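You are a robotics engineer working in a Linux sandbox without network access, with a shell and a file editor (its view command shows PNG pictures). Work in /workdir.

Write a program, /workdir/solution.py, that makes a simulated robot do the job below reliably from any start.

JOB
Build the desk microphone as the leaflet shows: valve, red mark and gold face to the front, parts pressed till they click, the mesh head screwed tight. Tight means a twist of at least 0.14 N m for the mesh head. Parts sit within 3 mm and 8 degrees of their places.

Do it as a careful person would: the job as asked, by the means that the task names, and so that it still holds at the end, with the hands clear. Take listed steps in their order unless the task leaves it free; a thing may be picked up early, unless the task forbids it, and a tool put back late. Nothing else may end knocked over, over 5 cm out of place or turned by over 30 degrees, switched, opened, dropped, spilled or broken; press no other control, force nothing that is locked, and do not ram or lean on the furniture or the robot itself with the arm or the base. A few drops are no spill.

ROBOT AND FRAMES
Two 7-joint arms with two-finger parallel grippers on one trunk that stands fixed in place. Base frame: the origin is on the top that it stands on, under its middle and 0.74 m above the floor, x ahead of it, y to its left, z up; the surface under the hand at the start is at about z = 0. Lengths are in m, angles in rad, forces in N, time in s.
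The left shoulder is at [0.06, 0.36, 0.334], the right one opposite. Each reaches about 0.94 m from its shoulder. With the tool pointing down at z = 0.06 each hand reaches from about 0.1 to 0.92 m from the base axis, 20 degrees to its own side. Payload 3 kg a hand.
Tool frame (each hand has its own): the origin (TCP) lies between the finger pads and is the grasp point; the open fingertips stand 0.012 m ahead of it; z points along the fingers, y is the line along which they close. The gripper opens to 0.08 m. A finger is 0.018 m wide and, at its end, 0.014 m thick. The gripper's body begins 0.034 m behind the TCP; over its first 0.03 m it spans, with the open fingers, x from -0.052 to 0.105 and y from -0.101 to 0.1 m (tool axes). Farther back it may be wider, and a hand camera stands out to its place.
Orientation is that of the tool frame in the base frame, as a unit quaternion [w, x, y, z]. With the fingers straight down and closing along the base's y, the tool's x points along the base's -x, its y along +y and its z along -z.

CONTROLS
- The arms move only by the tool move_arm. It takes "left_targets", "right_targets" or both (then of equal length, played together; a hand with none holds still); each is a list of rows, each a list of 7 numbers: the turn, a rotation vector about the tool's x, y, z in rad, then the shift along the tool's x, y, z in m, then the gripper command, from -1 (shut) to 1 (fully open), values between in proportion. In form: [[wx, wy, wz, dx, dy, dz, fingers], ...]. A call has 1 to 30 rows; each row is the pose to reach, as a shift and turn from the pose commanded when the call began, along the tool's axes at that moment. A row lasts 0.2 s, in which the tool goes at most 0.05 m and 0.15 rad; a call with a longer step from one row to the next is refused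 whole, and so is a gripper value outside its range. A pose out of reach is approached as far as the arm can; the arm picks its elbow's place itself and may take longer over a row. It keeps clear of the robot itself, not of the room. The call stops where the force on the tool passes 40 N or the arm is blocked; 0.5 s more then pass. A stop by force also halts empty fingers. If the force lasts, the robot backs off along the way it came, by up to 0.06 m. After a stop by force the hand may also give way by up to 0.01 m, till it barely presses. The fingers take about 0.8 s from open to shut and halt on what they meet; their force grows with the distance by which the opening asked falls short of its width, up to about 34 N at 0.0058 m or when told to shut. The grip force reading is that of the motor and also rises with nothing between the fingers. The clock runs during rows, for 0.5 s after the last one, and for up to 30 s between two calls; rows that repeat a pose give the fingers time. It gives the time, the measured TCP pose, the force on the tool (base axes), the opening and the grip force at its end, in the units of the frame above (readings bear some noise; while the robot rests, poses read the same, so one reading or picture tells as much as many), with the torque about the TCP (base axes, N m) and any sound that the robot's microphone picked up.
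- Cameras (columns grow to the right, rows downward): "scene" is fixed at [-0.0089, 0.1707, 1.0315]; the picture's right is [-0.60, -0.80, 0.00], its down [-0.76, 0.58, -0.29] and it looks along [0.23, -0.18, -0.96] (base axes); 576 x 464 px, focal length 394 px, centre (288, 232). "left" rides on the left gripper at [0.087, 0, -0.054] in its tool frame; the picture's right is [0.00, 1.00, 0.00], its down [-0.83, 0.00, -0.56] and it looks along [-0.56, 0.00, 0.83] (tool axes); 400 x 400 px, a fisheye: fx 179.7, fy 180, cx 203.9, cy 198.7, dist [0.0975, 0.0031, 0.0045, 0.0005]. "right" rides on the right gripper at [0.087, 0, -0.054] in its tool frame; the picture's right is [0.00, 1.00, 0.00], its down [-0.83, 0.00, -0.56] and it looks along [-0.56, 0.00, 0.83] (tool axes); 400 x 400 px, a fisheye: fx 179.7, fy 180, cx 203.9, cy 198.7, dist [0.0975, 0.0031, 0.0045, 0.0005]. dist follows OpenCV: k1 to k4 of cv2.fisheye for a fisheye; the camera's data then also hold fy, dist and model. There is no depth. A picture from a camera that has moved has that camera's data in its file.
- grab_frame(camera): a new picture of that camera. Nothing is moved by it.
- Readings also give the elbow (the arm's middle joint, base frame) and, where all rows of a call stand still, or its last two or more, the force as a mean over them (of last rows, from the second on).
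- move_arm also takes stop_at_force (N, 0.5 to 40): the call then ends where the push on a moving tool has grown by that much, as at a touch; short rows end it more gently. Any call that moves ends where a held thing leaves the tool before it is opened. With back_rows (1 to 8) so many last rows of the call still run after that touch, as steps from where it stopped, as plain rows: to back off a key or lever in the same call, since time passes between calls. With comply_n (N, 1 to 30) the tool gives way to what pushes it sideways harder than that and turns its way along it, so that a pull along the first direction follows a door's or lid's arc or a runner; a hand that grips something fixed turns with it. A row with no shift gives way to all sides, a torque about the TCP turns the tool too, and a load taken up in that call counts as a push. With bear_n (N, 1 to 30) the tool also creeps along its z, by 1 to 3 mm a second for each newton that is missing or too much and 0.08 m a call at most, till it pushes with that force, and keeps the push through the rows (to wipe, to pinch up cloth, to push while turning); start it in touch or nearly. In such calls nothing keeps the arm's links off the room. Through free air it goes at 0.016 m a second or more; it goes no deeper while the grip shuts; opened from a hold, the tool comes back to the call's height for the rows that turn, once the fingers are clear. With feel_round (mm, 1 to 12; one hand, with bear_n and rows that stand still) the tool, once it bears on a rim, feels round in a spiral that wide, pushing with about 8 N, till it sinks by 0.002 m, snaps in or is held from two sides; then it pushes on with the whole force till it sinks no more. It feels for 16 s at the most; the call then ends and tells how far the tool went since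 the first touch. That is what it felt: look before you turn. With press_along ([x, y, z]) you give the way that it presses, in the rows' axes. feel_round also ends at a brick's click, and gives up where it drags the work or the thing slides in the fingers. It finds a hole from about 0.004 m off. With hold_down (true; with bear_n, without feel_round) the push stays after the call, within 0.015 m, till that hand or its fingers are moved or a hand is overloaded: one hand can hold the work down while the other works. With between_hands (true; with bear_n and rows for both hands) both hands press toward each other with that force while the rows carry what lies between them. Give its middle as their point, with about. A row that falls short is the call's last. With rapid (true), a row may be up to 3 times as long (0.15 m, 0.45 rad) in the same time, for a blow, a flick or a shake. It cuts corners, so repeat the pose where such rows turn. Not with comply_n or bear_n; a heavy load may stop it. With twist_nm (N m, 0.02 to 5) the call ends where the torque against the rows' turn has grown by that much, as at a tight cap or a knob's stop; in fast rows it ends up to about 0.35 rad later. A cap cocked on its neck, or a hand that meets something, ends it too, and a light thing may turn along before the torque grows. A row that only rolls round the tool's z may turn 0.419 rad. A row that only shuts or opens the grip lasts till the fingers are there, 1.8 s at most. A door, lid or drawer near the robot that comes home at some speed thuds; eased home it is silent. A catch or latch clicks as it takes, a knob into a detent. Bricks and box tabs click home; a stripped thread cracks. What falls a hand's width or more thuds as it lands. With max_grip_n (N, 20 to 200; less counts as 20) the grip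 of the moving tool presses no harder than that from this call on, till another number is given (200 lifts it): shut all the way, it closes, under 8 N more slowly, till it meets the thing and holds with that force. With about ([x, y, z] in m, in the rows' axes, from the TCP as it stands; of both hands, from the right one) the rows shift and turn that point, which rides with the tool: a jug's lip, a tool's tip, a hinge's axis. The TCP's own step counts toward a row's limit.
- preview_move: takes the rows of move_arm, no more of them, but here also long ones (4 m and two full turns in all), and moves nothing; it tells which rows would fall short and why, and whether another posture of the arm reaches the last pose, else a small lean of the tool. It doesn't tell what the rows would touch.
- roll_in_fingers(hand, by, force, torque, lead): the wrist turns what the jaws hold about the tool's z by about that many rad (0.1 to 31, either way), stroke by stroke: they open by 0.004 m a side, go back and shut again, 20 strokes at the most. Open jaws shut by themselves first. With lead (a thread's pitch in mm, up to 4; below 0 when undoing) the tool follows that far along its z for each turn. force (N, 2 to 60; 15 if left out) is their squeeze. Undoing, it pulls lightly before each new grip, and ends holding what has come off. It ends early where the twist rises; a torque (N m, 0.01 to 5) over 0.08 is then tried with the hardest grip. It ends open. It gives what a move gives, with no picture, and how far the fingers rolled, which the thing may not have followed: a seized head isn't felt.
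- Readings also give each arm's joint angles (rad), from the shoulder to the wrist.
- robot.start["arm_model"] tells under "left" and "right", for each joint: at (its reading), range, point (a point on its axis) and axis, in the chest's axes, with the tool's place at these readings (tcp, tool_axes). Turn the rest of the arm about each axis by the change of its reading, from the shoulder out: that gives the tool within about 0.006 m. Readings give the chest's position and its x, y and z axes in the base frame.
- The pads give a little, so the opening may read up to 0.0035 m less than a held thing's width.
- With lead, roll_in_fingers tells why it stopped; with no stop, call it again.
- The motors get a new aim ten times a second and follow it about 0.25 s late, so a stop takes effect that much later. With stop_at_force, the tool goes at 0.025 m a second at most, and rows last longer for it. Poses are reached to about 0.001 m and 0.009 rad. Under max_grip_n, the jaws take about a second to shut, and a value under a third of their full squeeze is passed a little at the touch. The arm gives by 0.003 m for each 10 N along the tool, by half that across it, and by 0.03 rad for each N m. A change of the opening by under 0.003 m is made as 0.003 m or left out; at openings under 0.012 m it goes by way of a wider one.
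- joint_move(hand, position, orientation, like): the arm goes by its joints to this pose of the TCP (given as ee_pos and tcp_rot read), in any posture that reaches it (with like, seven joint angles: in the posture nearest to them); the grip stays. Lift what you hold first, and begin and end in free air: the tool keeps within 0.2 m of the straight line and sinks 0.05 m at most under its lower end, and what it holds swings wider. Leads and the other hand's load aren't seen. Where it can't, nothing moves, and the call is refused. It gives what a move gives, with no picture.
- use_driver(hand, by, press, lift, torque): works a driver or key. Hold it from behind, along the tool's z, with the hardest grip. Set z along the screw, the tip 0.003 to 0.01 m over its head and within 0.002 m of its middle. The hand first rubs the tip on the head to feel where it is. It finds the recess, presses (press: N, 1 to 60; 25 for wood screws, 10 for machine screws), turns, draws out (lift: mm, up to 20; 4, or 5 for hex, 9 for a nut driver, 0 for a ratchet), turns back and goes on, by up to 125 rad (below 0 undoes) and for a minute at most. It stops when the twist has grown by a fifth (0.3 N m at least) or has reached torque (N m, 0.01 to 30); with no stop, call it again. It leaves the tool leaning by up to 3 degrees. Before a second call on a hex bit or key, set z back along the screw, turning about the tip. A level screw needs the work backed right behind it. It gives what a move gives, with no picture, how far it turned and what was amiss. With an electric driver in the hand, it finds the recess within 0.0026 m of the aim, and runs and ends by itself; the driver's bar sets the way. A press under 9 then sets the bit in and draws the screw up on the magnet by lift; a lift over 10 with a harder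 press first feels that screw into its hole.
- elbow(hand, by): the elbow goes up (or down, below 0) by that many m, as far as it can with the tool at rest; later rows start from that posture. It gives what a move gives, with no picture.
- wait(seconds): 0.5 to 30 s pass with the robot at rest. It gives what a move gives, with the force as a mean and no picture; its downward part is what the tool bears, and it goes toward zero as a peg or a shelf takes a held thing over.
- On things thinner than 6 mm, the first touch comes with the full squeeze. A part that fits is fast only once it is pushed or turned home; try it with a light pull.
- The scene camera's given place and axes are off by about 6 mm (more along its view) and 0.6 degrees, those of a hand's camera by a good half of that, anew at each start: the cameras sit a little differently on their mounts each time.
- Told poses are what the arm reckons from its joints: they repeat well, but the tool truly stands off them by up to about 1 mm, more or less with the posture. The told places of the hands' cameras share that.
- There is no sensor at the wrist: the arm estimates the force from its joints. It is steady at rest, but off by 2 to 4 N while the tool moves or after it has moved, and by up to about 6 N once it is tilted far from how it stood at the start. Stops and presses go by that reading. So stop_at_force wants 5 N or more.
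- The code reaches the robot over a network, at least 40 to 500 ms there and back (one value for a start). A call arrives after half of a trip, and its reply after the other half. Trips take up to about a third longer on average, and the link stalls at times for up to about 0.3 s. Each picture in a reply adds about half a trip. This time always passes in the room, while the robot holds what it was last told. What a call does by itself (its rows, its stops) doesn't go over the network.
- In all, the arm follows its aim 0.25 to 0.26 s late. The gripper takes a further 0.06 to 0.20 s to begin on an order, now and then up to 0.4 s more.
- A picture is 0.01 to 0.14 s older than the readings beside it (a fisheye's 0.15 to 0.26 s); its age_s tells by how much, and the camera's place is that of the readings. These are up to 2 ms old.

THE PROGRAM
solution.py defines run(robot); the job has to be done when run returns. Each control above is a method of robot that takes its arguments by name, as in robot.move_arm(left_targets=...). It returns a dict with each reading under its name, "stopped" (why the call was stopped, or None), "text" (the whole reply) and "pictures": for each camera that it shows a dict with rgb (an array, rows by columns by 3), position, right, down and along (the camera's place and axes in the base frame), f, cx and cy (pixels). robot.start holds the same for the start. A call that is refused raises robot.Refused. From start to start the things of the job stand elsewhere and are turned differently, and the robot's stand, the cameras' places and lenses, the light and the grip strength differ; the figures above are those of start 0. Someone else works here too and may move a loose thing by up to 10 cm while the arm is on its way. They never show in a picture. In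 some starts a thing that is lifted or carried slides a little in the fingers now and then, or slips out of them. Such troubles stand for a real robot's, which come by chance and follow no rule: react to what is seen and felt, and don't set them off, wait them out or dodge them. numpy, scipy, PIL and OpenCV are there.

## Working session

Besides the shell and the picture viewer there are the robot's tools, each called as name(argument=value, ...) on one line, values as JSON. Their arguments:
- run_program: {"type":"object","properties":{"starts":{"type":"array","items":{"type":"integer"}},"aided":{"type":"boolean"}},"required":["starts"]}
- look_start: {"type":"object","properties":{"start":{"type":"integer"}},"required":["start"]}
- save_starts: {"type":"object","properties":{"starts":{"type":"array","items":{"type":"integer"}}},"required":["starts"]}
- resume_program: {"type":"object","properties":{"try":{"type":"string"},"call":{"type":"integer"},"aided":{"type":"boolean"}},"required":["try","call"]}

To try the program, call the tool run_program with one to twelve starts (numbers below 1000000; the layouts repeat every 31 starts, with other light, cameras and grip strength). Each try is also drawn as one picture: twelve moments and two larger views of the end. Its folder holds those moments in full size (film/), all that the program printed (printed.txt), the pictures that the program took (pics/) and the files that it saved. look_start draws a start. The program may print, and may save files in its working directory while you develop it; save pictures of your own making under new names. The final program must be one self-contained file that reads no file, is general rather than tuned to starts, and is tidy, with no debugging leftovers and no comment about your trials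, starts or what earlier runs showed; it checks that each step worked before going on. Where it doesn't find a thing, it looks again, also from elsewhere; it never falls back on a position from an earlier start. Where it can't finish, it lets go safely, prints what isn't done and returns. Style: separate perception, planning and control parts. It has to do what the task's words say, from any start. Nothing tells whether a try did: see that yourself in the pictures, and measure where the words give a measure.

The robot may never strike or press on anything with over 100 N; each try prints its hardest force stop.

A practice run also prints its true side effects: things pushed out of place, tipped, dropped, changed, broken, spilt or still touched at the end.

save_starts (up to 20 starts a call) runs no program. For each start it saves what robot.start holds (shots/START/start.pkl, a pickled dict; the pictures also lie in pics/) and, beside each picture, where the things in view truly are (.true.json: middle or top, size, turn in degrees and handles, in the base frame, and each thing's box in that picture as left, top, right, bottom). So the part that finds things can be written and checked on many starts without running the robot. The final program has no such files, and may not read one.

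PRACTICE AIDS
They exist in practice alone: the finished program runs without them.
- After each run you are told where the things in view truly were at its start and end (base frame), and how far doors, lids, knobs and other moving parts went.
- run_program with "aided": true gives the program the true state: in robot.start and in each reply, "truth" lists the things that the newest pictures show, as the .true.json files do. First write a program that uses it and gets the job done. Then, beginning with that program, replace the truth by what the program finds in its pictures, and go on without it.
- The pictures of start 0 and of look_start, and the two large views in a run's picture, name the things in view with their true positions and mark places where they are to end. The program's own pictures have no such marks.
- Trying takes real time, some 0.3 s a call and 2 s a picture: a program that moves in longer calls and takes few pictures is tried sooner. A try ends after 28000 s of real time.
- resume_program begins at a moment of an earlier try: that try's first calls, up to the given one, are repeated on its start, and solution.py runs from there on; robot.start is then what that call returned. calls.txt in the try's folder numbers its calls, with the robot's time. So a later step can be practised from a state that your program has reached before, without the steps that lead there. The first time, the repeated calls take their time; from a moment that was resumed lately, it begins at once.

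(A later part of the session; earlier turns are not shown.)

```bash
cd /workdir && wc -l src/* && cat src/0_head.py src/1_geometry.py src/2_kit.py
```

```text
    27 src/0_head.py
   220 src/1_geometry.py
   159 src/2_kit.py
   335 src/3_perception.py
   452 src/4_planning.py
   158 src/5_control.py
   793 src/6_job.py
  2144 total
"""Builds the desk microphone of the leaflet with a two-armed robot.

The file has six parts:
  geometry    poses and simple solids
  the kit     shape, grip and seat of every part, in the leaflet's order
  perception  finds the parts in pictures and fits their shapes to the edges seen
  planning    arm postures, clearances, grips and routes
  control     the robot's calls, as moves of one hand
  the job     fetch, align, press and check, part by part

Lengths are in metres, except in the tables of solids, which are in millimetres.
A thing's own frame has its origin in the middle of its underside, x to its back and z up.
"""
import copy
import itertools
import math
from contextlib import suppress
from dataclasses import dataclass, field, replace
from functools import cached_property, partial

import cv2
import numpy as np
from scipy.spatial.transform import Rotation

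MM = 1e-3
UP = np.array([0.0, 0.0, 1.0])
HANDS = ("left", "right")
# ======================================================================================
# Geometry
# ======================================================================================

def pose(position=(0, 0, 0), turn=(0, 0, 0)):
    """A 4 x 4 pose from a position and a rotation vector."""
    matrix = np.eye(4)
    matrix[:3, :3] = Rotation.from_rotvec(turn).as_matrix()
    matrix[:3, 3] = position
    return matrix


def standing(x, y, yaw=0.0, z=0.0):
    return pose((x, y, z), (0, 0, yaw))


def raised(matrix, height):
    return pose(UP * height) @ matrix


def nudged(matrix, change):
    """The pose shifted by change[:3] and turned about its origin by change[3:], in outer axes."""
    result = pose(turn=change[3:]) @ matrix
    result[:3, 3] = matrix[:3, 3] + change[:3]
    return result


def between(start, goal, share):
    """The pose at a share of the straight way from start to goal."""
    return nudged(start, share * np.concatenate([(goal - start)[:3, 3], turn_of(goal @ inverse(start))]))


def inverse(matrix):
    return np.linalg.inv(matrix)


def carried(matrix, points):
    return points @ matrix[:3, :3].T + matrix[:3, 3]


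def turn_of(matrix):
    return Rotation.from_matrix(matrix[:3, :3]).as_rotvec()


def yaw_of(matrix):
    return math.atan2(matrix[1, 0], matrix[0, 0])


def lean_of(matrix):
    return math.acos(np.clip(matrix[2, 2], -1, 1))


def upright(matrix, height=0.0):
    """The pose stood straight, turned about the point at that height on its z axis."""
    x, y, _ = carried(matrix, UP * height)
    return standing(x, y, yaw_of(matrix), matrix[2, 3])


def wrapped(angle):
    return (angle + math.pi) % (2 * math.pi) - math.pi


def length(vectors):
    return np.linalg.norm(vectors, axis=-1)


def unit(vectors):
    return vectors / (length(vectors)[..., None] + 1e-12)


def excess_distance(excess):
    """Signed distance from a solid, given how far points lie beyond each pair of its faces."""
    return length(np.maximum(excess, 0)) + np.minimum(excess.max(-1), 0)


def slab_span(start, step, half):
    """The stretch of the lines start + t * step that lies within +-half."""
    step = np.where(np.abs(step) < 1e-12, 1e-12, step)
    ends = (-half - start) / step, (half - start) / step
    return np.minimum(*ends), np.maximum(*ends)


def circle_span(start, step, radius):
    """The stretch of the plane lines start + t * step that lies within a circle."""
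    a = (step ** 2).sum(-1) + 1e-18
    middle = -(start * step).sum(-1) / a
    square = middle ** 2 - ((start ** 2).sum(-1) - radius ** 2) / a
    half = np.sqrt(np.maximum(square, 0))
    return middle - half, middle + half


class Solid:
    def moved(self, change):
        solid = copy.copy(self)
        solid.pose = change @ self.pose
        return solid


class Round(Solid):
    """A cylinder or tube from z0 to z1 along the z of its frame, its top rim rounded by bevel.

    show names the edges that pictures show well: t top rim, b bottom rim, s sides, h upper rim
    of the hole. With o, only those stretches of the rims count that lie on the outline.
    """

    def __init__(self, x, y, z0, z1, radius, hole=0, bevel=0, show="", frame=np.eye(4)):
        self.pose = frame @ pose((x * MM, y * MM, (z0 + z1) / 2 * MM))
        self.half, self.radius, self.hole = (z1 - z0) / 2 * MM, radius * MM, hole * MM
        self.bevel, self.show = bevel * MM, show
        self.extent = np.array([self.radius, self.radius, self.half])

    def distance(self, points):
        points = (points - self.pose[:3, 3]) @ self.pose[:3, :3]
        reach = np.hypot(points[..., 0], points[..., 1]) - self.radius
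        return excess_distance(np.stack([reach, np.abs(points[..., 2]) - self.half], -1))

    def hides(self, points, eye, grow):
        start = (points - self.pose[:3, 3]) @ self.pose[:3, :3]
        step = (eye - points) @ self.pose[:3, :3]
        grow -= 0.3 * self.bevel
        near, far = circle_span(start[:, :2], step[:, :2], self.radius + grow)
        low, high = slab_span(start[:, 2], step[:, 2], max(self.half + grow, 0))
        near, far = np.maximum(np.maximum(near, low), 0), np.minimum(np.minimum(far, high), 1)
        if not self.hole:
            return near < far
        hole_near, hole_far = circle_span(start[:, :2], step[:, :2], self.hole - grow)
        return (near < far) & ((near < hole_near) | (far > hole_far))

    def edges(self, eye, spacing):
        """Points on the edges as seen from eye, and the edges' directions there."""
        eye = (eye - self.pose[:3, 3]) @ self.pose[:3, :3]
        points, directions = [np.zeros((0, 3))], [np.zeros((0, 3))]
        rims = {"t": (1, self.radius, self.bevel), "b": (-1, self.radius, 0), "h": (1, self.hole, 0)}
        for end, radius, bevel in (rims[name] for name in self.show if name in rims):
            angle = np.linspace(0, 2 * math.pi, max(12, int(2 * math.pi * radius / spacing)), endpoint=False)
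            radial = np.stack([np.cos(angle), np.sin(angle), 0 * angle], 1)
            core, along = radial * (radius - bevel) + UP * end * (self.half - bevel), np.cross(UP, radial)
            outward = unit(np.cross(along, eye - core))
            outward *= np.sign((outward * (radial + UP * end)).sum(1))[:, None]
            kept = ((outward * radial).sum(1) > 0) & (outward[:, 2] * end > 0) | ("o" not in self.show)
            points.append((core + outward * bevel)[kept])
            directions.append(along[kept])
        if "s" in self.show and length(eye[:2]) > 1.2 * self.radius:
            heights = (spread(self.half - self.bevel / 2, spacing) - self.bevel / 2)[:, None] * UP
            for side in (1, -1):
                angle = math.atan2(eye[1], eye[0]) + side * math.acos(self.radius / length(eye[:2]))
                points.append(heights + self.radius * np.array([math.cos(angle), math.sin(angle), 0]))
                directions.append(np.tile(UP, (len(heights), 1)))
        return carried(self.pose, np.vstack(points)), np.vstack(directions) @ self.pose[:3, :3].T


class Block(Solid):
    """A box of given depth (x) and width (y) from z0 to z1, its edges rounded by bevel.

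    show names the edges that pictures show well: t top, b bottom, s upright ones.
    With o, only those of them count that lie on the box's outline.
    """

    def __init__(self, x, y, z0, z1, depth, width, bevel=0, show="", frame=np.eye(4)):
        self.pose = frame @ pose((x * MM, y * MM, (z0 + z1) / 2 * MM))
        self.half, self.bevel, self.show = np.array([depth, width, z1 - z0]) / 2 * MM, bevel * MM, show
        self.extent = self.half

    def distance(self, points):
        return excess_distance(np.abs((points - self.pose[:3, 3]) @ self.pose[:3, :3]) - self.half)

    def hides(self, points, eye, grow):
        start = (points - self.pose[:3, 3]) @ self.pose[:3, :3]
        half = np.maximum(self.half + grow - 0.3 * self.bevel, 0)
        near, far = slab_span(start, (eye - points) @ self.pose[:3, :3], half)
        return np.maximum(near.max(1), 0) < np.minimum(far.min(1), 1)

    def edges(self, eye, spacing):
        """Points on the edges as seen from eye, and the edges' directions there."""
        eye = (eye - self.pose[:3, 3]) @ self.pose[:3, :3]
        core = self.half - self.bevel
        points, directions = [np.zeros((0, 3))], [np.zeros((0, 3))]
        for along, (a, b) in enumerate(((1, 2), (0, 2), (0, 1))):
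            for side_a, side_b in ((1, 1), (1, -1), (-1, 1), (-1, -1)):
                faces_seen = int(side_a * eye[a] > self.half[a]) + int(side_b * eye[b] > self.half[b])
                name = "s" if along == 2 else "t" if side_b > 0 else "b"
                if name not in self.show or faces_seen == 0 or ("o" in self.show and faces_seen == 2):
                    continue
                direction = np.eye(3)[along]
                line = spread(core[along], spacing)[:, None] * direction
                line[:, a], line[:, b] = side_a * core[a], side_b * core[b]
                outward = unit(np.cross(direction, eye - line))
                outward *= np.sign(outward[:, a] * side_a + outward[:, b] * side_b)[:, None]
                points.append(line + outward * self.bevel)
                directions.append(np.tile(direction, (len(line), 1)))
        return carried(self.pose, np.vstack(points)), np.vstack(directions) @ self.pose[:3, :3].T


def spread(half, spacing):
    """Evenly spaced places within +-half that keep away from both ends."""
    count = max(1, round(2 * half / spacing))
    return np.linspace(-half, half, count + 2)[1:-1]


@dataclass
class Body:
    """Solids that move together."""
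    solids: list
    pose: np.ndarray = field(default_factory=lambda: np.eye(4))

    def distance(self, points):
        points = carried(inverse(self.pose), points)
        return np.min([solid.distance(points) for solid in self.solids], 0)

    def bounds(self):
        """The lowest and the highest corner of a box around the body, in the outer axes."""
        poses = [self.pose @ solid.pose for solid in self.solids]
        middles = np.array([place[:3, 3] for place in poses])
        halves = np.array([np.abs(place[:3, :3]) @ solid.extent for place, solid in zip(poses, self.solids)])
        return (middles - halves).min(0), (middles + halves).max(0)

    def hides(self, points, eye, grow):
        into = inverse(self.pose)
        points, eye = carried(into, points), carried(into, eye)
        return np.any([solid.hides(points, eye, grow) for solid in self.solids], 0)
# ======================================================================================
# The kit
# ======================================================================================

FACING = pose(turn=(0, math.pi / 2, 0))  # for solids whose axis runs from front to back
ANY_SIDE = tuple(range(0, 360, 15))
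BY_FACES = (90, 270)


@dataclass(frozen=True, eq=False)
class Thing:
    name: str
    solids: list                 # the first one gives its plan
    colour: tuple = ()           # light, warmth and greenness against the bench, each with its spread
    levels: tuple = (0,)         # heights at which that colour fills its plan (mm)
    keyed: bool = False          # whether its turn about z matters
    yaws: tuple = (0,)           # the turns in which its plan is looked for (degrees)
    turn_step: int = 360         # its plan looks the same after every such turn (degrees)

    def at(self, place):
        return Body(self.solids, place)


@dataclass(frozen=True)
class Hold:
    point: tuple                 # where the fingers hold a part (mm)
    width: float                 # its width there (mm)
    headings: tuple = ANY_SIDE   # from where the hand may come (degrees)
    setback: float = 0           # how far the pads stay back from that point, toward the camera (mm)

    @property
    def flat(self):
        """Whether the fingers meet flat faces, and so turn the part into line."""
        return len(self.headings) == 2


@dataclass(frozen=True, eq=False)
class Part(Thing):
    hold: Hold = None
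    spare_holds: tuple = ()      # holds that only serve to fetch it out of a tight corner
    seat: tuple = (0, 0, 0)      # its place when home, in the foot's frame (mm)
    entry: float = 0             # how far above the seat it meets what takes it (mm)
    base: Thing = None           # the part that takes it, if that is not the foot
    clicks: bool = True          # whether a latch takes it when it is home
    slot: tuple = ()             # its place in the rack's frame (mm), if it stands there
    lean: float = 0              # how far it leans back in that slot (rad)


BENCH_COLOUR = ((0.03, 0.2), (-0.01, 0.06), (0, 0.012))

FOOT = Thing(
    "foot",
    [Block(0, 0, 0, 28, 124.5, 151.7, bevel=4, show="to"), Round(38, 54, 27, 28.2, 16, show="t"),
     Round(38, 54, 28, 35, 6, show="sb"), Round(12, 0, 28, 38, 10.4, show="ts"), Block(12, 0, 38, 50, 10, 10),
     Block(-47, 0, 28, 44, 16, 16, show="t"), Round(-40, 54, 28, 44, 2.5), Round(-40, -54, 28, 44, 2.5)],
    colour=((-0.38, 0.3), (-0.57, 0.08), (-0.01, 0.015)), levels=(28,), keyed=True,
    yaws=tuple(range(-90, 90, 6)), turn_step=180)
LEAFLET = Thing(
    "leaflet",
    [Block(-82, 0, -1, 0, 29, 420), Block(70, 0, 0, 265, 50, 420),
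     Block(1, 0, 0, 300, 2, 420, show="tbso", frame=pose((-96.5 * MM, 0, 0), (0, math.radians(28), 0)))],
    colour=((0.25, 0.25), (-0.32, 0.06), (-0.02, 0.015)), keyed=True, yaws=tuple(range(-45, 46, 3)))
RACK = Thing("rack", [Block(0, 0, 0, 20, 48, 260, bevel=1, show="to")], keyed=True)

RING = Part(
    "damper ring",
    [Round(0, 0, 0, 9.7, 25.1, hole=11.6, show="tbsh")],
    colour=((-0.1, 0.35), (0.74, 0.25), (0.02, 0.04)), levels=(9,),
    hold=Hold((0, 0, 14), 50), seat=(12, 0, 28), entry=22, clicks=False)
CAN = Part(
    "transformer can",
    [Round(0, 0, 0, 31, 15), Round(0, 0, 31, 32, 14.1, show="t"), Round(0, 0, 12, 24, 15.15, show="tbs")],
    colour=((-0.1, 0.55), (-0.36, 0.12), (-0.025, 0.03)), levels=(31,),
    hold=Hold((0, 0, 24), 30), seat=(38, 54, 28.5), entry=8)
FRAME = Part(
    "frame",
    [Round(0, 0, 0, 18.5, 26.9, show="tbso"), Round(0, 0, 18, 22.7, 24.3, show="to"),
     Round(-12, 0, 22, 29.4, 9.9, hole=4.8, show="th"),
     Block(6, 19.5, 24, 82, 8, 5.5, show="so"), Block(6, -19.5, 24, 82, 8, 5.5, show="so")],
    colour=((-0.1, 0.45), (-0.25, 0.1), (0.005, 0.02)), levels=(22,), keyed=True, turn_step=10,
    hold=Hold((6, 0, 68), 45, (0, 180)), spare_holds=tuple(Hold((6, y, 68), 8, BY_FACES) for y in (19.5, -19.5)),
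    seat=(12, 0, 38), entry=12)
BOARD = Part(
    "green board",
    [Block(0, 0, 0, 56.3, 1.6, 39.7, show="tso"), Block(3.5, 0, 15, 35, 5.5, 27)],
    colour=((-0.85, 0.35), (-0.2, 0.3), (0.5, 0.17)), levels=(40,), keyed=True,
    hold=Hold((0, 0, 50), 1.6, BY_FACES), seat=(18, 0, 61), entry=60, base=FRAME, clicks=False,
    slot=(0, 95, 8), lean=0.06)
VALVE = Part(
    "glass valve",
    [Round(0, 0, 14, 44, 9.5, bevel=8, show="tso"), Round(0, 0, 7.7, 14.4, 9.5, show="tbs"), Round(0, 0, 0, 8, 4.5)],
    colour=((-0.25, 0.35), (-0.23, 0.12), (-0.02, 0.015)), levels=(30,),
    hold=Hold((0, 0, 36), 19), seat=(0, 0, 61), entry=7, base=FRAME, slot=(0, 30, 15))
SLEEVE = Part(
    "body sleeve",
    [Round(0, 0, 0, 69.9, 27.15, hole=25.05, show="tbsh")],
    colour=((-0.2, 0.3), (-0.08, 0.07), (0.025, 0.015)), levels=(5, 65),
    hold=Hold((0, 0, 58), 54), seat=(12, 0, 56), entry=64, base=FRAME, clicks=False)
PLATE = Part(
    "head plate",
    [Round(0, 0, 6.4, 16.5, 26.7, show="tbso"), Round(0, 0, 0, 6, 24.5), Round(0, 0, 15, 21.2, 23.5, show="t"),
     Block(0, 0, 20, 21.3, 4, 9, show="t"), Block(-17.5, 0, 20, 21.3, 9, 6.5, show="t")],
    colour=((-0.85, 0.35), (-0.41, 0.09), (-0.05, 0.025)), levels=(17,), keyed=True,
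    hold=Hold((0, 0, 19), 54), spare_holds=(Hold((0, 0, 20), 54, tuple(range(0, 360, 4)), setback=5),),
    seat=(12, 0, 120), entry=6, base=SLEEVE)
CAPSULE = Part(
    "gold capsule",
    [Round(-33.6, 0, -6.1, 5.9, 15.9, show="tbs", frame=FACING),
     Round(-33.6, 0, -6.15, -6.1, 12.1, show="b", frame=FACING),
     Block(0, 0, 8, 18, 9.4, 15.4, show="so"), Block(0, 0, 0, 8, 3.6, 8.6)],
    colour=((-0.2, 0.45), (0.4, 0.3), (0.14, 0.08)), levels=(34,), keyed=True,
    hold=Hold((0, 0, 38), 12, BY_FACES), seat=(12, 0, 133), entry=8, base=PLATE, slot=(0, -25, 12))
HEAD = Part(
    "mesh head",
    [Round(0, 0, 9, 62.5, 26.2, bevel=11, show="tso"), Round(0, 0, 0, 8.6, 27.1, show="tbs")],
    colour=((-0.3, 0.45), (-0.3, 0.15), (-0.035, 0.015)), levels=(15, 52),
    hold=Hold((0, 0, 45), 54), seat=(12, 0, 139.7), entry=44, base=PLATE, clicks=False)
KNOBS = [Part(
    f"{label} knob",
    [Round(0, 0, 0, 16.6, 11.1, bevel=1.3, show="tbso"), Round(0, 0, 16, 17, 7.8, show="t")],
    colour=((0.15, 0.35), (0, 0.25), (0.07, 0.06)), levels=(16,),
    hold=Hold((0, 0, 16), 22), seat=(-40, y, 30), entry=14) for label, y in (("left", 54), ("right", -54))]
SCREEN = Part(
    "pop screen",
    [Round(-137.8, 0, -2.8, 2.8, 34.7, show="tbso", frame=FACING), Block(0, 0, 76.5, 103, 10.5, 12.5, show="sbo"),
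     Block(0, 0, 15, 17.5, 12, 12.5, show="t"), Block(0, 0, 0, 76, 3.6, 3.8, show="so")],
    colour=((-1.25, 0.35), (-0.33, 0.12), (-0.04, 0.025)), levels=(138,), keyed=True,
    hold=Hold((0, 0, 160), 5.5, BY_FACES), seat=(-47, 0, 29), entry=15, slot=(0, -100, 5))

SCREEN_BERTH = [Round(-137.8, 0, -7, 7, 39, frame=FACING)]  # to keep clear of: a light touch tips the screen

STEPS = [RING, CAN, FRAME, BOARD, VALVE, SLEEVE, PLATE, CAPSULE, HEAD, *KNOBS, SCREEN]
HEAD_LEAD = 1.5 * MM / (2 * math.pi)  # how far the head sinks for each radian
RED_MARKS = np.array([(-17.5, 0, 21.4), (-26.9, 0, 11.5)]) * MM  # on the plate's top and on its rim

# The walls and the other jobs on the bench, in the frame of the rack, which is screwed down.
ROOM = [Block(85, -455, 0, 1500, 1500, 200), Block(515, 305, 0, 1500, 200, 2000), Round(-60, 748, 0, 70, 68),
        Block(-15, 955, 0, 200, 400, 200), Block(285, 925, 0, 270, 300, 300)]

MAST = Body([Round(0, 0, 0, 85, 45), Round(-15, 0, 0, 1100, 22, frame=pose(turn=(0, -0.1, 0)))])
MAST_BRACKET = Body([Block(-15, 0, 87, 105, 170, 54)])
ARM_BASES = Body([solid for y in (360, -360) for solid in (Round(60, y, 0, 333, 70), Block(15, y, 0, 60, 190, 180))])
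ARM_GUARDS = Body([Round(60, y, 0, 152, 103) for y in (360, -360)])  # the robot keeps its hands out of these
ROBOT_BODY = [MAST, MAST_BRACKET, ARM_BASES]
CAMERA = pose((0.087, 0, -0.054)) @ pose(turn=(0, -math.radians(34), 0)) @ pose(turn=(0, 0, math.pi / 2))


def gripper_solids(gap):
    side = gap / 2 / MM
    return [Block(0, 0, -100, -34, 44, 204)] + [
        Block(0, sign * (side + out), z0, z1, depth, width) for sign in (1, -1)
        for out, z0, z1, depth, width in ((7, -8, 12, 18, 14), (15, -34, -6, 21, 24))]


def finger_pads(gap):
    """The dark pads as the hand's camera shows them; their rounded inner faces give no edges."""
    side = gap / 2 / MM
    return [solid for sign in (1, -1) for solid in (
        Block(0, sign * (side + 4.31), -4.53, 9.18, 18.8, 8.62, show="tbso"), Block(0, sign * side, -7, 13, 22, 1))]
```

```bash
cd /workdir && cat src/3_perception.py
```

```text
# ======================================================================================
# Perception
# ======================================================================================

GRID_STEP = 3 * MM
BENCH_GRID = np.dstack(np.meshgrid(np.arange(0, 0.72, GRID_STEP), np.arange(-0.62, 0.46, GRID_STEP), [0], indexing="ij"))


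class View:
    """A picture and its camera. mount takes the camera's told pose to its true one."""

    def __init__(self, picture, mount=np.eye(4), blockers=()):
        axes = np.column_stack([picture["right"], picture["down"], picture["along"]])
        self.pose = pose(picture["position"], Rotation.from_matrix(axes).as_rotvec()) @ mount
        self.picture, self.mount, self.blockers = picture, mount, list(blockers)
        self.focal = np.array([picture["f"], picture.get("fy", picture["f"])])
        self.centre = np.array([picture["cx"], picture["cy"]])
        self.lens = np.array(picture["dist"]) if picture.get("model") == "fisheye" else None
        self.rgb = np.asarray(picture["rgb"], np.float32) / 255
        self.tones = cv2.GaussianBlur(np.sqrt(self.rgb + 0.01) * 255, (0, 0), 0.7)

    @property
    def eye(self):
        return self.pose[:3, 3]

    def behind(self, bodies):
        """The same view with more bodies in the way."""
        view = copy.copy(self)
        view.blockers = self.blockers + list(bodies)
        return view

    def remounted(self, correction):
        return View(self.picture, self.mount @ correction, self.blockers)

    @cached_property
    def colours(self):
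        """Light, warmth and greenness of each pixel, less those of the bench."""
        red, green, blue = cv2.split(np.log(cv2.GaussianBlur(self.rgb, (0, 0), 0.8) + 0.03))
        colours = cv2.merge([(red + green + blue) / 3, red - blue, green - (red + blue) / 2])
        pixels = self.project(BENCH_GRID[40:150:4, 80:320:4].reshape(-1, 3))
        bench = sample(colours, pixels[self.covers(pixels)][None])[0]
        return colours - np.median(bench[bench[:, 1] >= np.median(bench[:, 1])], 0)

    @cached_property
    def bench_weights(self):
        """How much the view counts at each point of the bench's grid."""
        coarse = BENCH_GRID[2::4, 2::4] + UP * 0.03
        seen = self.sees(coarse.reshape(-1, 3)).reshape(coarse.shape[:2])
        return cv2.resize(seen / length(coarse - self.eye) ** 2, BENCH_GRID.shape[1::-1])

    def likeness(self, colour):
        """For each pixel, the chance that it shows this colour rather than the bench or anything else."""
        def density(colour):
            mean, spread = np.array(colour, np.float32).T
            return np.exp(-0.5 * (((self.colours - mean) / spread) ** 2).sum(-1)) / spread.prod()
        own = density(colour)
        return own / (own + density(BENCH_COLOUR) + 10)

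    def project(self, points, camera=None):
        camera = self.pose if camera is None else camera
        local = (points - camera[:3, 3]) @ camera[:3, :3]
        if self.lens is None:
            return self.centre + self.focal * local[..., :2] / np.maximum(local[..., 2:], 1e-6)
        radius = length(local[..., :2]) + 1e-12
        angle = np.arctan2(radius, local[..., 2])
        bent = angle * (1 + np.polyval([*self.lens[::-1], 0], angle ** 2))
        return self.centre + self.focal * local[..., :2] * (bent / radius)[..., None]

    def covers(self, pixels):
        size = np.array(self.rgb.shape[1::-1])
        inside = ((pixels > 3) & (pixels < size - 4)).all(-1)
        return inside if self.lens is None else inside & (length(pixels - self.centre) < 205)

    def sees(self, points, own=()):
        """Which points are in the picture, clear of the blockers and not behind the bodies they lie on."""
        seen = self.covers(self.project(points))
        for body, grow in [(body, 1.5 * MM) for body in self.blockers] + [(body, -0.15 * MM) for body in own]:
            seen &= ~body.hides(points, self.eye, grow)
        return seen

    def outline(self, body, spacing=4):
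        """The body's visible edges, a point every few pixels: points and directions in its own frame."""
        eye = carried(inverse(body.pose), self.eye)
        edges = [solid.edges(eye, spacing * length(eye - solid.pose[:3, 3]) / self.focal[0])
                 for solid in body.solids if solid.show]
        points, directions = (np.vstack(column) for column in zip(*edges))
        seen = self.sees(carried(body.pose, points), [body])
        return points[seen], directions[seen]

    def normals(self, points, directions):
        along = unit(self.project(points + 0.1 * MM * directions) - self.project(points))
        return np.stack([-along[..., 1], along[..., 0]], -1)

    def nearest_edges(self, pixels, normals, reach):
        """The strongest edge within reach of each pixel along its normal, and a weight for it."""
        steps = np.arange(-reach - 1, reach + 1.01, 0.25)
        lines = pixels[:, None] + normals[:, None] * steps[:, None]
        aside = normals[:, None, ::-1] * (1, -1)
        tones = sum(sample(self.tones, lines + k * aside, cv2.INTER_CUBIC) for k in (-1, 0, 1)) / 3
        slope, steps = length(tones[:, 4:] - tones[:, :-4]), steps[3:-3]
        before, here, after = slope[:, :-2], slope[:, 1:-1], slope[:, 2:]
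        merit = np.where((here >= before) & (here > after), here * np.exp(-(steps / reach) ** 2), 0)
        best = np.arange(len(pixels)), merit.argmax(1)
        curvature = np.minimum(before[best] - 2 * here[best] + after[best], -1e-6)
        offset = steps[best[1]] + np.clip(0.125 * (before[best] - after[best]) / curvature, -0.25, 0.25)
        return pixels + normals * offset[:, None], np.clip((here[best] - 3) / 9, 0, 1) * (merit[best] > 0)


def sample(image, pixels, method=cv2.INTER_LINEAR):
    """The image's values at a two-dimensional array of pixels."""
    return cv2.remap(image, pixels.astype(np.float32), None, method, borderMode=cv2.BORDER_REPLICATE)


@dataclass
class Fit:
    pose: np.ndarray
    mount: np.ndarray   # further correction of the camera's pose
    support: float      # share of the visible edge points that the pictures bear out
    count: int          # number of visible edge points
    colour: float = 0   # how well the colours suit
    close: bool = False  # whether a near view from the side took part


def freedom(x=0.0, y=0.0, z=0.0, roll=0.0, pitch=0.0, yaw=0.0, axes=np.eye(4)):
    """How far a pose may well be off: one row for each way in which it may shift or turn."""
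    rows = np.diag([x, y, z, roll, pitch, yaw]) @ np.kron(np.eye(2), axes[:3, :3].T)
    return rows[rows.any(1)]


def fit(views, body, free, mount_free=freedom(), reaches=(4, 3, 2, 1.5, 1.5), marks=()):
    """Moves a body, and the camera on its mount, until the body's edges meet those in the views.

    marks are further pairs of a view and a body in it whose place is known.
    """
    amounts = np.zeros(len(free) + len(mount_free))

    def arranged(amounts):
        mount = amounts[len(free):] @ mount_free
        return nudged(body.pose, amounts[:len(free)] @ free), pose(mount[:3], mount[3:])

    def misfit(amounts):
        place, mount = arranged(amounts)
        return np.concatenate([
            ((view.project(carried(place if shape is body else shape.pose, points), view.pose @ mount) - found)
             * normals).sum(1) for view, shape, points, found, normals, _ in matches])

    for reach in reaches:
        (place, mount), matches = arranged(amounts), []
        for view, shape in [(view, body) for view in views] + list(marks):
            seen_as = view.pose @ inverse(view.pose @ mount) @ (place if shape is body else shape.pose)
            points, directions = view.outline(Body(shape.solids, seen_as))
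            if len(points):
                outer = carried(seen_as, points)
                normals = view.normals(outer, directions @ seen_as[:3, :3].T)
                found, weights = view.nearest_edges(view.project(outer), normals, reach)
                matches.append((view, shape, points, found, normals, weights))
        if not matches:
            return Fit(body.pose, np.eye(4), 0.0, 0)
        errors, weights = misfit(amounts), np.concatenate([match[-1] for match in matches])
        slopes = np.column_stack([(misfit(amounts + step) - errors) / 0.01 for step in 0.01 * np.eye(len(amounts))])
        change = np.zeros_like(amounts)
        for _ in range(8):
            trust = weights / (1 + ((errors + slopes @ change) / (0.3 * reach)) ** 2)
            change = -np.linalg.solve(slopes.T @ (slopes * trust[:, None]) + np.eye(len(amounts)),
                                      slopes.T @ (trust * errors) + amounts)
        amounts = amounts + change
    borne_out = (np.abs(misfit(amounts)) < 0.9) * np.minimum(2 * weights, 1)
    return Fit(*arranged(amounts), float(borne_out.sum() / (len(weights) + 5)), len(weights))


def fit_mount(views, foot, pads):
    """Fits the foot and the camera's mount together, to views from several sides and the finger pads in them."""
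    free, loose = freedom(4 * MM, 4 * MM, yaw=0.03), freedom(4 * MM, 4 * MM, 4 * MM, 0.007, 0.007, 0.007)
    mount = np.eye(4)
    for solids, reaches, known in ((FOOT.solids[:1], (12, 8, 6, 4, 3), []), (FOOT.solids, (3, 2, 1.5, 1.5), []),
                                   (FOOT.solids, (4, 3, 2, 1.5, 1.5), pads)):
        marks = [(View(view.picture, view.mount @ mount), body) for view, body in zip(views, known)]
        found = fit([view.remounted(mount) for view in views], Body(solids, foot), free, loose, reaches, marks)
        foot, mount = found.pose, mount @ found.mount
    return replace(found, mount=mount)


def colour_map(views, thing):
    """Over the bench's grid, how much the views show of a thing's colour at its levels."""
    total, weights = np.zeros(BENCH_GRID.shape[:2]), np.ones(BENCH_GRID.shape[:2])
    for view in views:
        likeness = view.likeness(thing.colour)
        for level in thing.levels:
            total += view.bench_weights * sample(likeness, view.project(BENCH_GRID + UP * level * MM))
            weights += view.bench_weights
    return total / weights


def plan_filter(thing, yaw):
    """A filter for colour maps: the mean over the thing's plan less that over a band around it."""
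    plan = thing.solids[0]
    count = int((length(plan.extent) + length(plan.pose[:2, 3])) / GRID_STEP) + 5
    steps = np.arange(-count, count + 1) * GRID_STEP
    points = np.dstack(np.meshgrid(steps, steps, [plan.pose[2, 3]], indexing="ij"))
    distance = Body([plan], standing(0, 0, yaw)).distance(points)
    inside, band = distance < 1 * MM, (distance > 3 * MM) & (distance < 12 * MM)
    return inside / inside.sum() - band / band.sum()


def colour_peaks(views, thing, others, count):
    """The likeliest places of a standing thing by its colour, clear of the other bodies: (score, pose)."""
    picture, yaws = colour_map(views, thing), np.radians(thing.yaws)
    scores = np.array([cv2.filter2D(picture, -1, plan_filter(thing, yaw)) for yaw in yaws])
    best = scores.max(0)
    rows, columns = np.nonzero((best == cv2.dilate(best, np.ones((7, 7)))) & (best > 0.05))
    peaks = sorted(((best[i, j], standing(*BENCH_GRID[i, j, :2], yaws[scores[:, i, j].argmax()]))
                    for i, j in zip(rows, columns)), key=lambda peak: -peak[0])
    return [(score, place) for score, place in peaks[:40] if has_room(thing, place, others)][:count]


def has_room(thing, place, others):
    """Whether a thing can stand at a place, given the other bodies. A tube may stand over a small thing."""
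    plan, middle = thing.solids[0], place[:3, 3] + UP * 8 * MM
    return all(body.distance(middle) > 0.5 * plan.extent[:2].min() for body in others
               if body.solids[0].extent[:2].max() > getattr(plan, "hole", 0))


def nearest_views(views, body, count=4):
    """The best views of a body, all from one camera: the two arms differ a little in where they think they are."""
    middle = np.mean(body.bounds(), 0)
    seeing = [view for view in views if view.sees(middle[None])[0]] or views
    seeing = sorted(seeing, key=lambda view: length(view.eye - middle))
    return [view for view in seeing if view.picture["camera"] == seeing[0].picture["camera"]][:count]


def marked_turn(views, place):
    """The plate's pose turned to where its red marks show, or None if they do not."""
    yaws = np.radians(np.arange(0, 360, 2))
    marks = np.vstack([carried(place @ standing(0, 0, yaw), RED_MARKS) for yaw in yaws])
    total, seen = np.zeros(len(marks)), np.zeros(len(marks))
    for view in views:
        visible = view.sees(marks, [PLATE.at(place)])
        redness = sample(view.colours, view.project(marks)[None])[0] @ (0, 1, -2)
        total, seen = total + visible * np.maximum(redness, 0), seen + visible
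    redness = (total / np.maximum(seen, 1)).reshape(len(yaws), -1).sum(1)
    log('   redness', float(redness.max()))  #DEV
    if redness.max() < 0.8:
        return None
    peak = yaws[np.convolve(np.tile(redness, 3), np.ones(9), "same")[len(yaws):-len(yaws)].argmax()]
    offsets = wrapped(yaws - peak)
    weights = np.maximum(redness - 0.4 * redness.max(), 0) * (np.abs(offsets) < 0.4)
    return place @ standing(0, 0, peak + weights @ offsets / (weights.sum() + 1e-9))


def best_turn(views, thing, place):
    """The pose turned about its upright axis the way that suits the pictures best."""
    if thing is PLATE:
        return place if (turned := marked_turn(views, place)) is None else turned
    fits = [fit(views, thing.at(place @ standing(0, 0, yaw)), freedom(2 * MM, 2 * MM, yaw=0.1), reaches=(3, 2))
            for yaw in np.radians(np.arange(0, 360, thing.turn_step))]
    return max(fits, key=lambda found: found.support).pose


def settled(views, thing, place):
    """The fit of a thing that stands roughly at a place, turned any way."""
    views, free = nearest_views(views, thing.at(place)), freedom(5 * MM, 5 * MM, yaw=0.05 * thing.keyed)
    unturned = Body(thing.solids[:2] if thing is FRAME else thing.solids, place)
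    place = fit(views, unturned, free, reaches=(8, 6, 4, 3)).pose
    found = fit(views, thing.at(best_turn(views, thing, place)), free, reaches=(3, 2, 1.5))
    if thing is PLATE and marked_turn(views, found.pose) is None:
        found.support /= 2
    sights = [view.eye - place[:3, 3] for view in views]
    found.close = any(length(sight) < 0.33 and unit(sight)[2] < 0.94 for sight in sights)
    return found


def fit_held(view, load, tool):
    """The fit of a held body, in the tool's frame. It may have slid down the pads or turned between them."""
    solids = [solid.moved(load.pose) for solid in load.solids]
    best = fit([view], Body(solids, tool), freedom(1 * MM, 0.3 * MM, 0.7 * MM, 0.002, 0.008, 0.002, axes=tool))
    loose = freedom(3 * MM, 0.3 * MM, 3 * MM, 0.002, 0.05, 0.002, axes=tool)
    slid = max((fit([view], Body(solids, raised(tool, -drop) @ pose(turn=(0, turn, 0))), loose)
                for drop in (0, 4 * MM, 8 * MM) for turn in (0, 0.1, -0.1)), key=lambda found: found.support)
    log('   held', inverse(tool) @ best.pose, best.support, best.count, 'slid', inverse(tool) @ slid.pose, slid.support)  #DEV
    best.pose = inverse(tool) @ best.pose @ load.pose
    return best


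def in_slot(part, rack):
    return rack @ pose(np.array(part.slot) * MM)


def filled_rack(place):
    """The rack with the parts in it that show its place best."""
    parts = [solid.moved(in_slot(part, np.eye(4))) for part in (BOARD, CAPSULE, SCREEN) for solid in part.solids]
    return Body(RACK.solids + parts, place)


def search_rack(views):
    """Finds the rack by the green board in it. Returns the best fit, or None."""
    racks = [filled_rack(standing(*(place[:2, 3] - np.array(BOARD.slot[:2]) * MM)))
             for _, place in colour_peaks(views, BOARD, ROBOT_BODY, 4)]
    fits = [fit(nearest_views(views, rack), rack, freedom(8 * MM, 8 * MM, yaw=0.003), reaches=(8, 6, 4, 3, 2))
            for rack in racks]
    return max(fits, key=lambda found: found.support, default=None)


def fit_along_rack(view, body):
    """The fit of the rack or a part in it to a view of its front or back."""
    fits = [fit([view], Body(body.solids, body.pose @ pose((0, shift * MM, 0))),
                freedom(1 * MM, 3 * MM, axes=body.pose), reaches=(3, 2, 1.5, 1.5)) for shift in range(-9, 10, 3)]
    return max(fits, key=lambda found: found.support)


def fit_racked(view, part, place):
    """The fit of a part in its slot. Unless it shows well as it should stand, it may lean any way."""
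    free = freedom(1.5 * MM, (0.4 if part.hold.flat else 1.5) * MM, pitch=0.005 + 0.6 * part.lean, axes=place)
    found = fit([view], part.at(place @ pose(turn=(0, part.lean, 0))), free, reaches=(5, 4, 3, 2, 1.5, 1.5))
    if found.support >= 0.4:
        return found
    free = freedom(1 * MM, 1 * MM, roll=0.03, pitch=0.03, axes=place)
    return max((fit([view], part.at(place @ pose(turn=(roll, pitch, 0))), free, reaches=(8, 6, 4, 3, 2, 1.5))
                for roll, pitch in itertools.product(np.linspace(-0.12, 0.12, 5), repeat=2)),
               key=lambda found: found.support)


def search(views, things, others):
    """Looks for things that stand anywhere on the bench, clear of the other bodies. Returns a fit for each one seen.

    Some things look alike, so the best matches have the first choice of places.
    """
    options, chosen = [], {}
    for thing in things:
        peaks = colour_peaks(views, thing, others, 5)
        options += [(thing, replace(settled(views, thing, place), colour=score))
                    for score, place in peaks if score > 0.45 * peaks[0][0]]
    for thing, found in sorted(options, key=lambda option: -option[1].support - 0.5 * option[1].colour):
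        if thing not in chosen and has_room(thing, found.pose, [rival.at(its.pose) for rival, its in chosen.items()]):
            chosen[thing] = found
    return chosen
```

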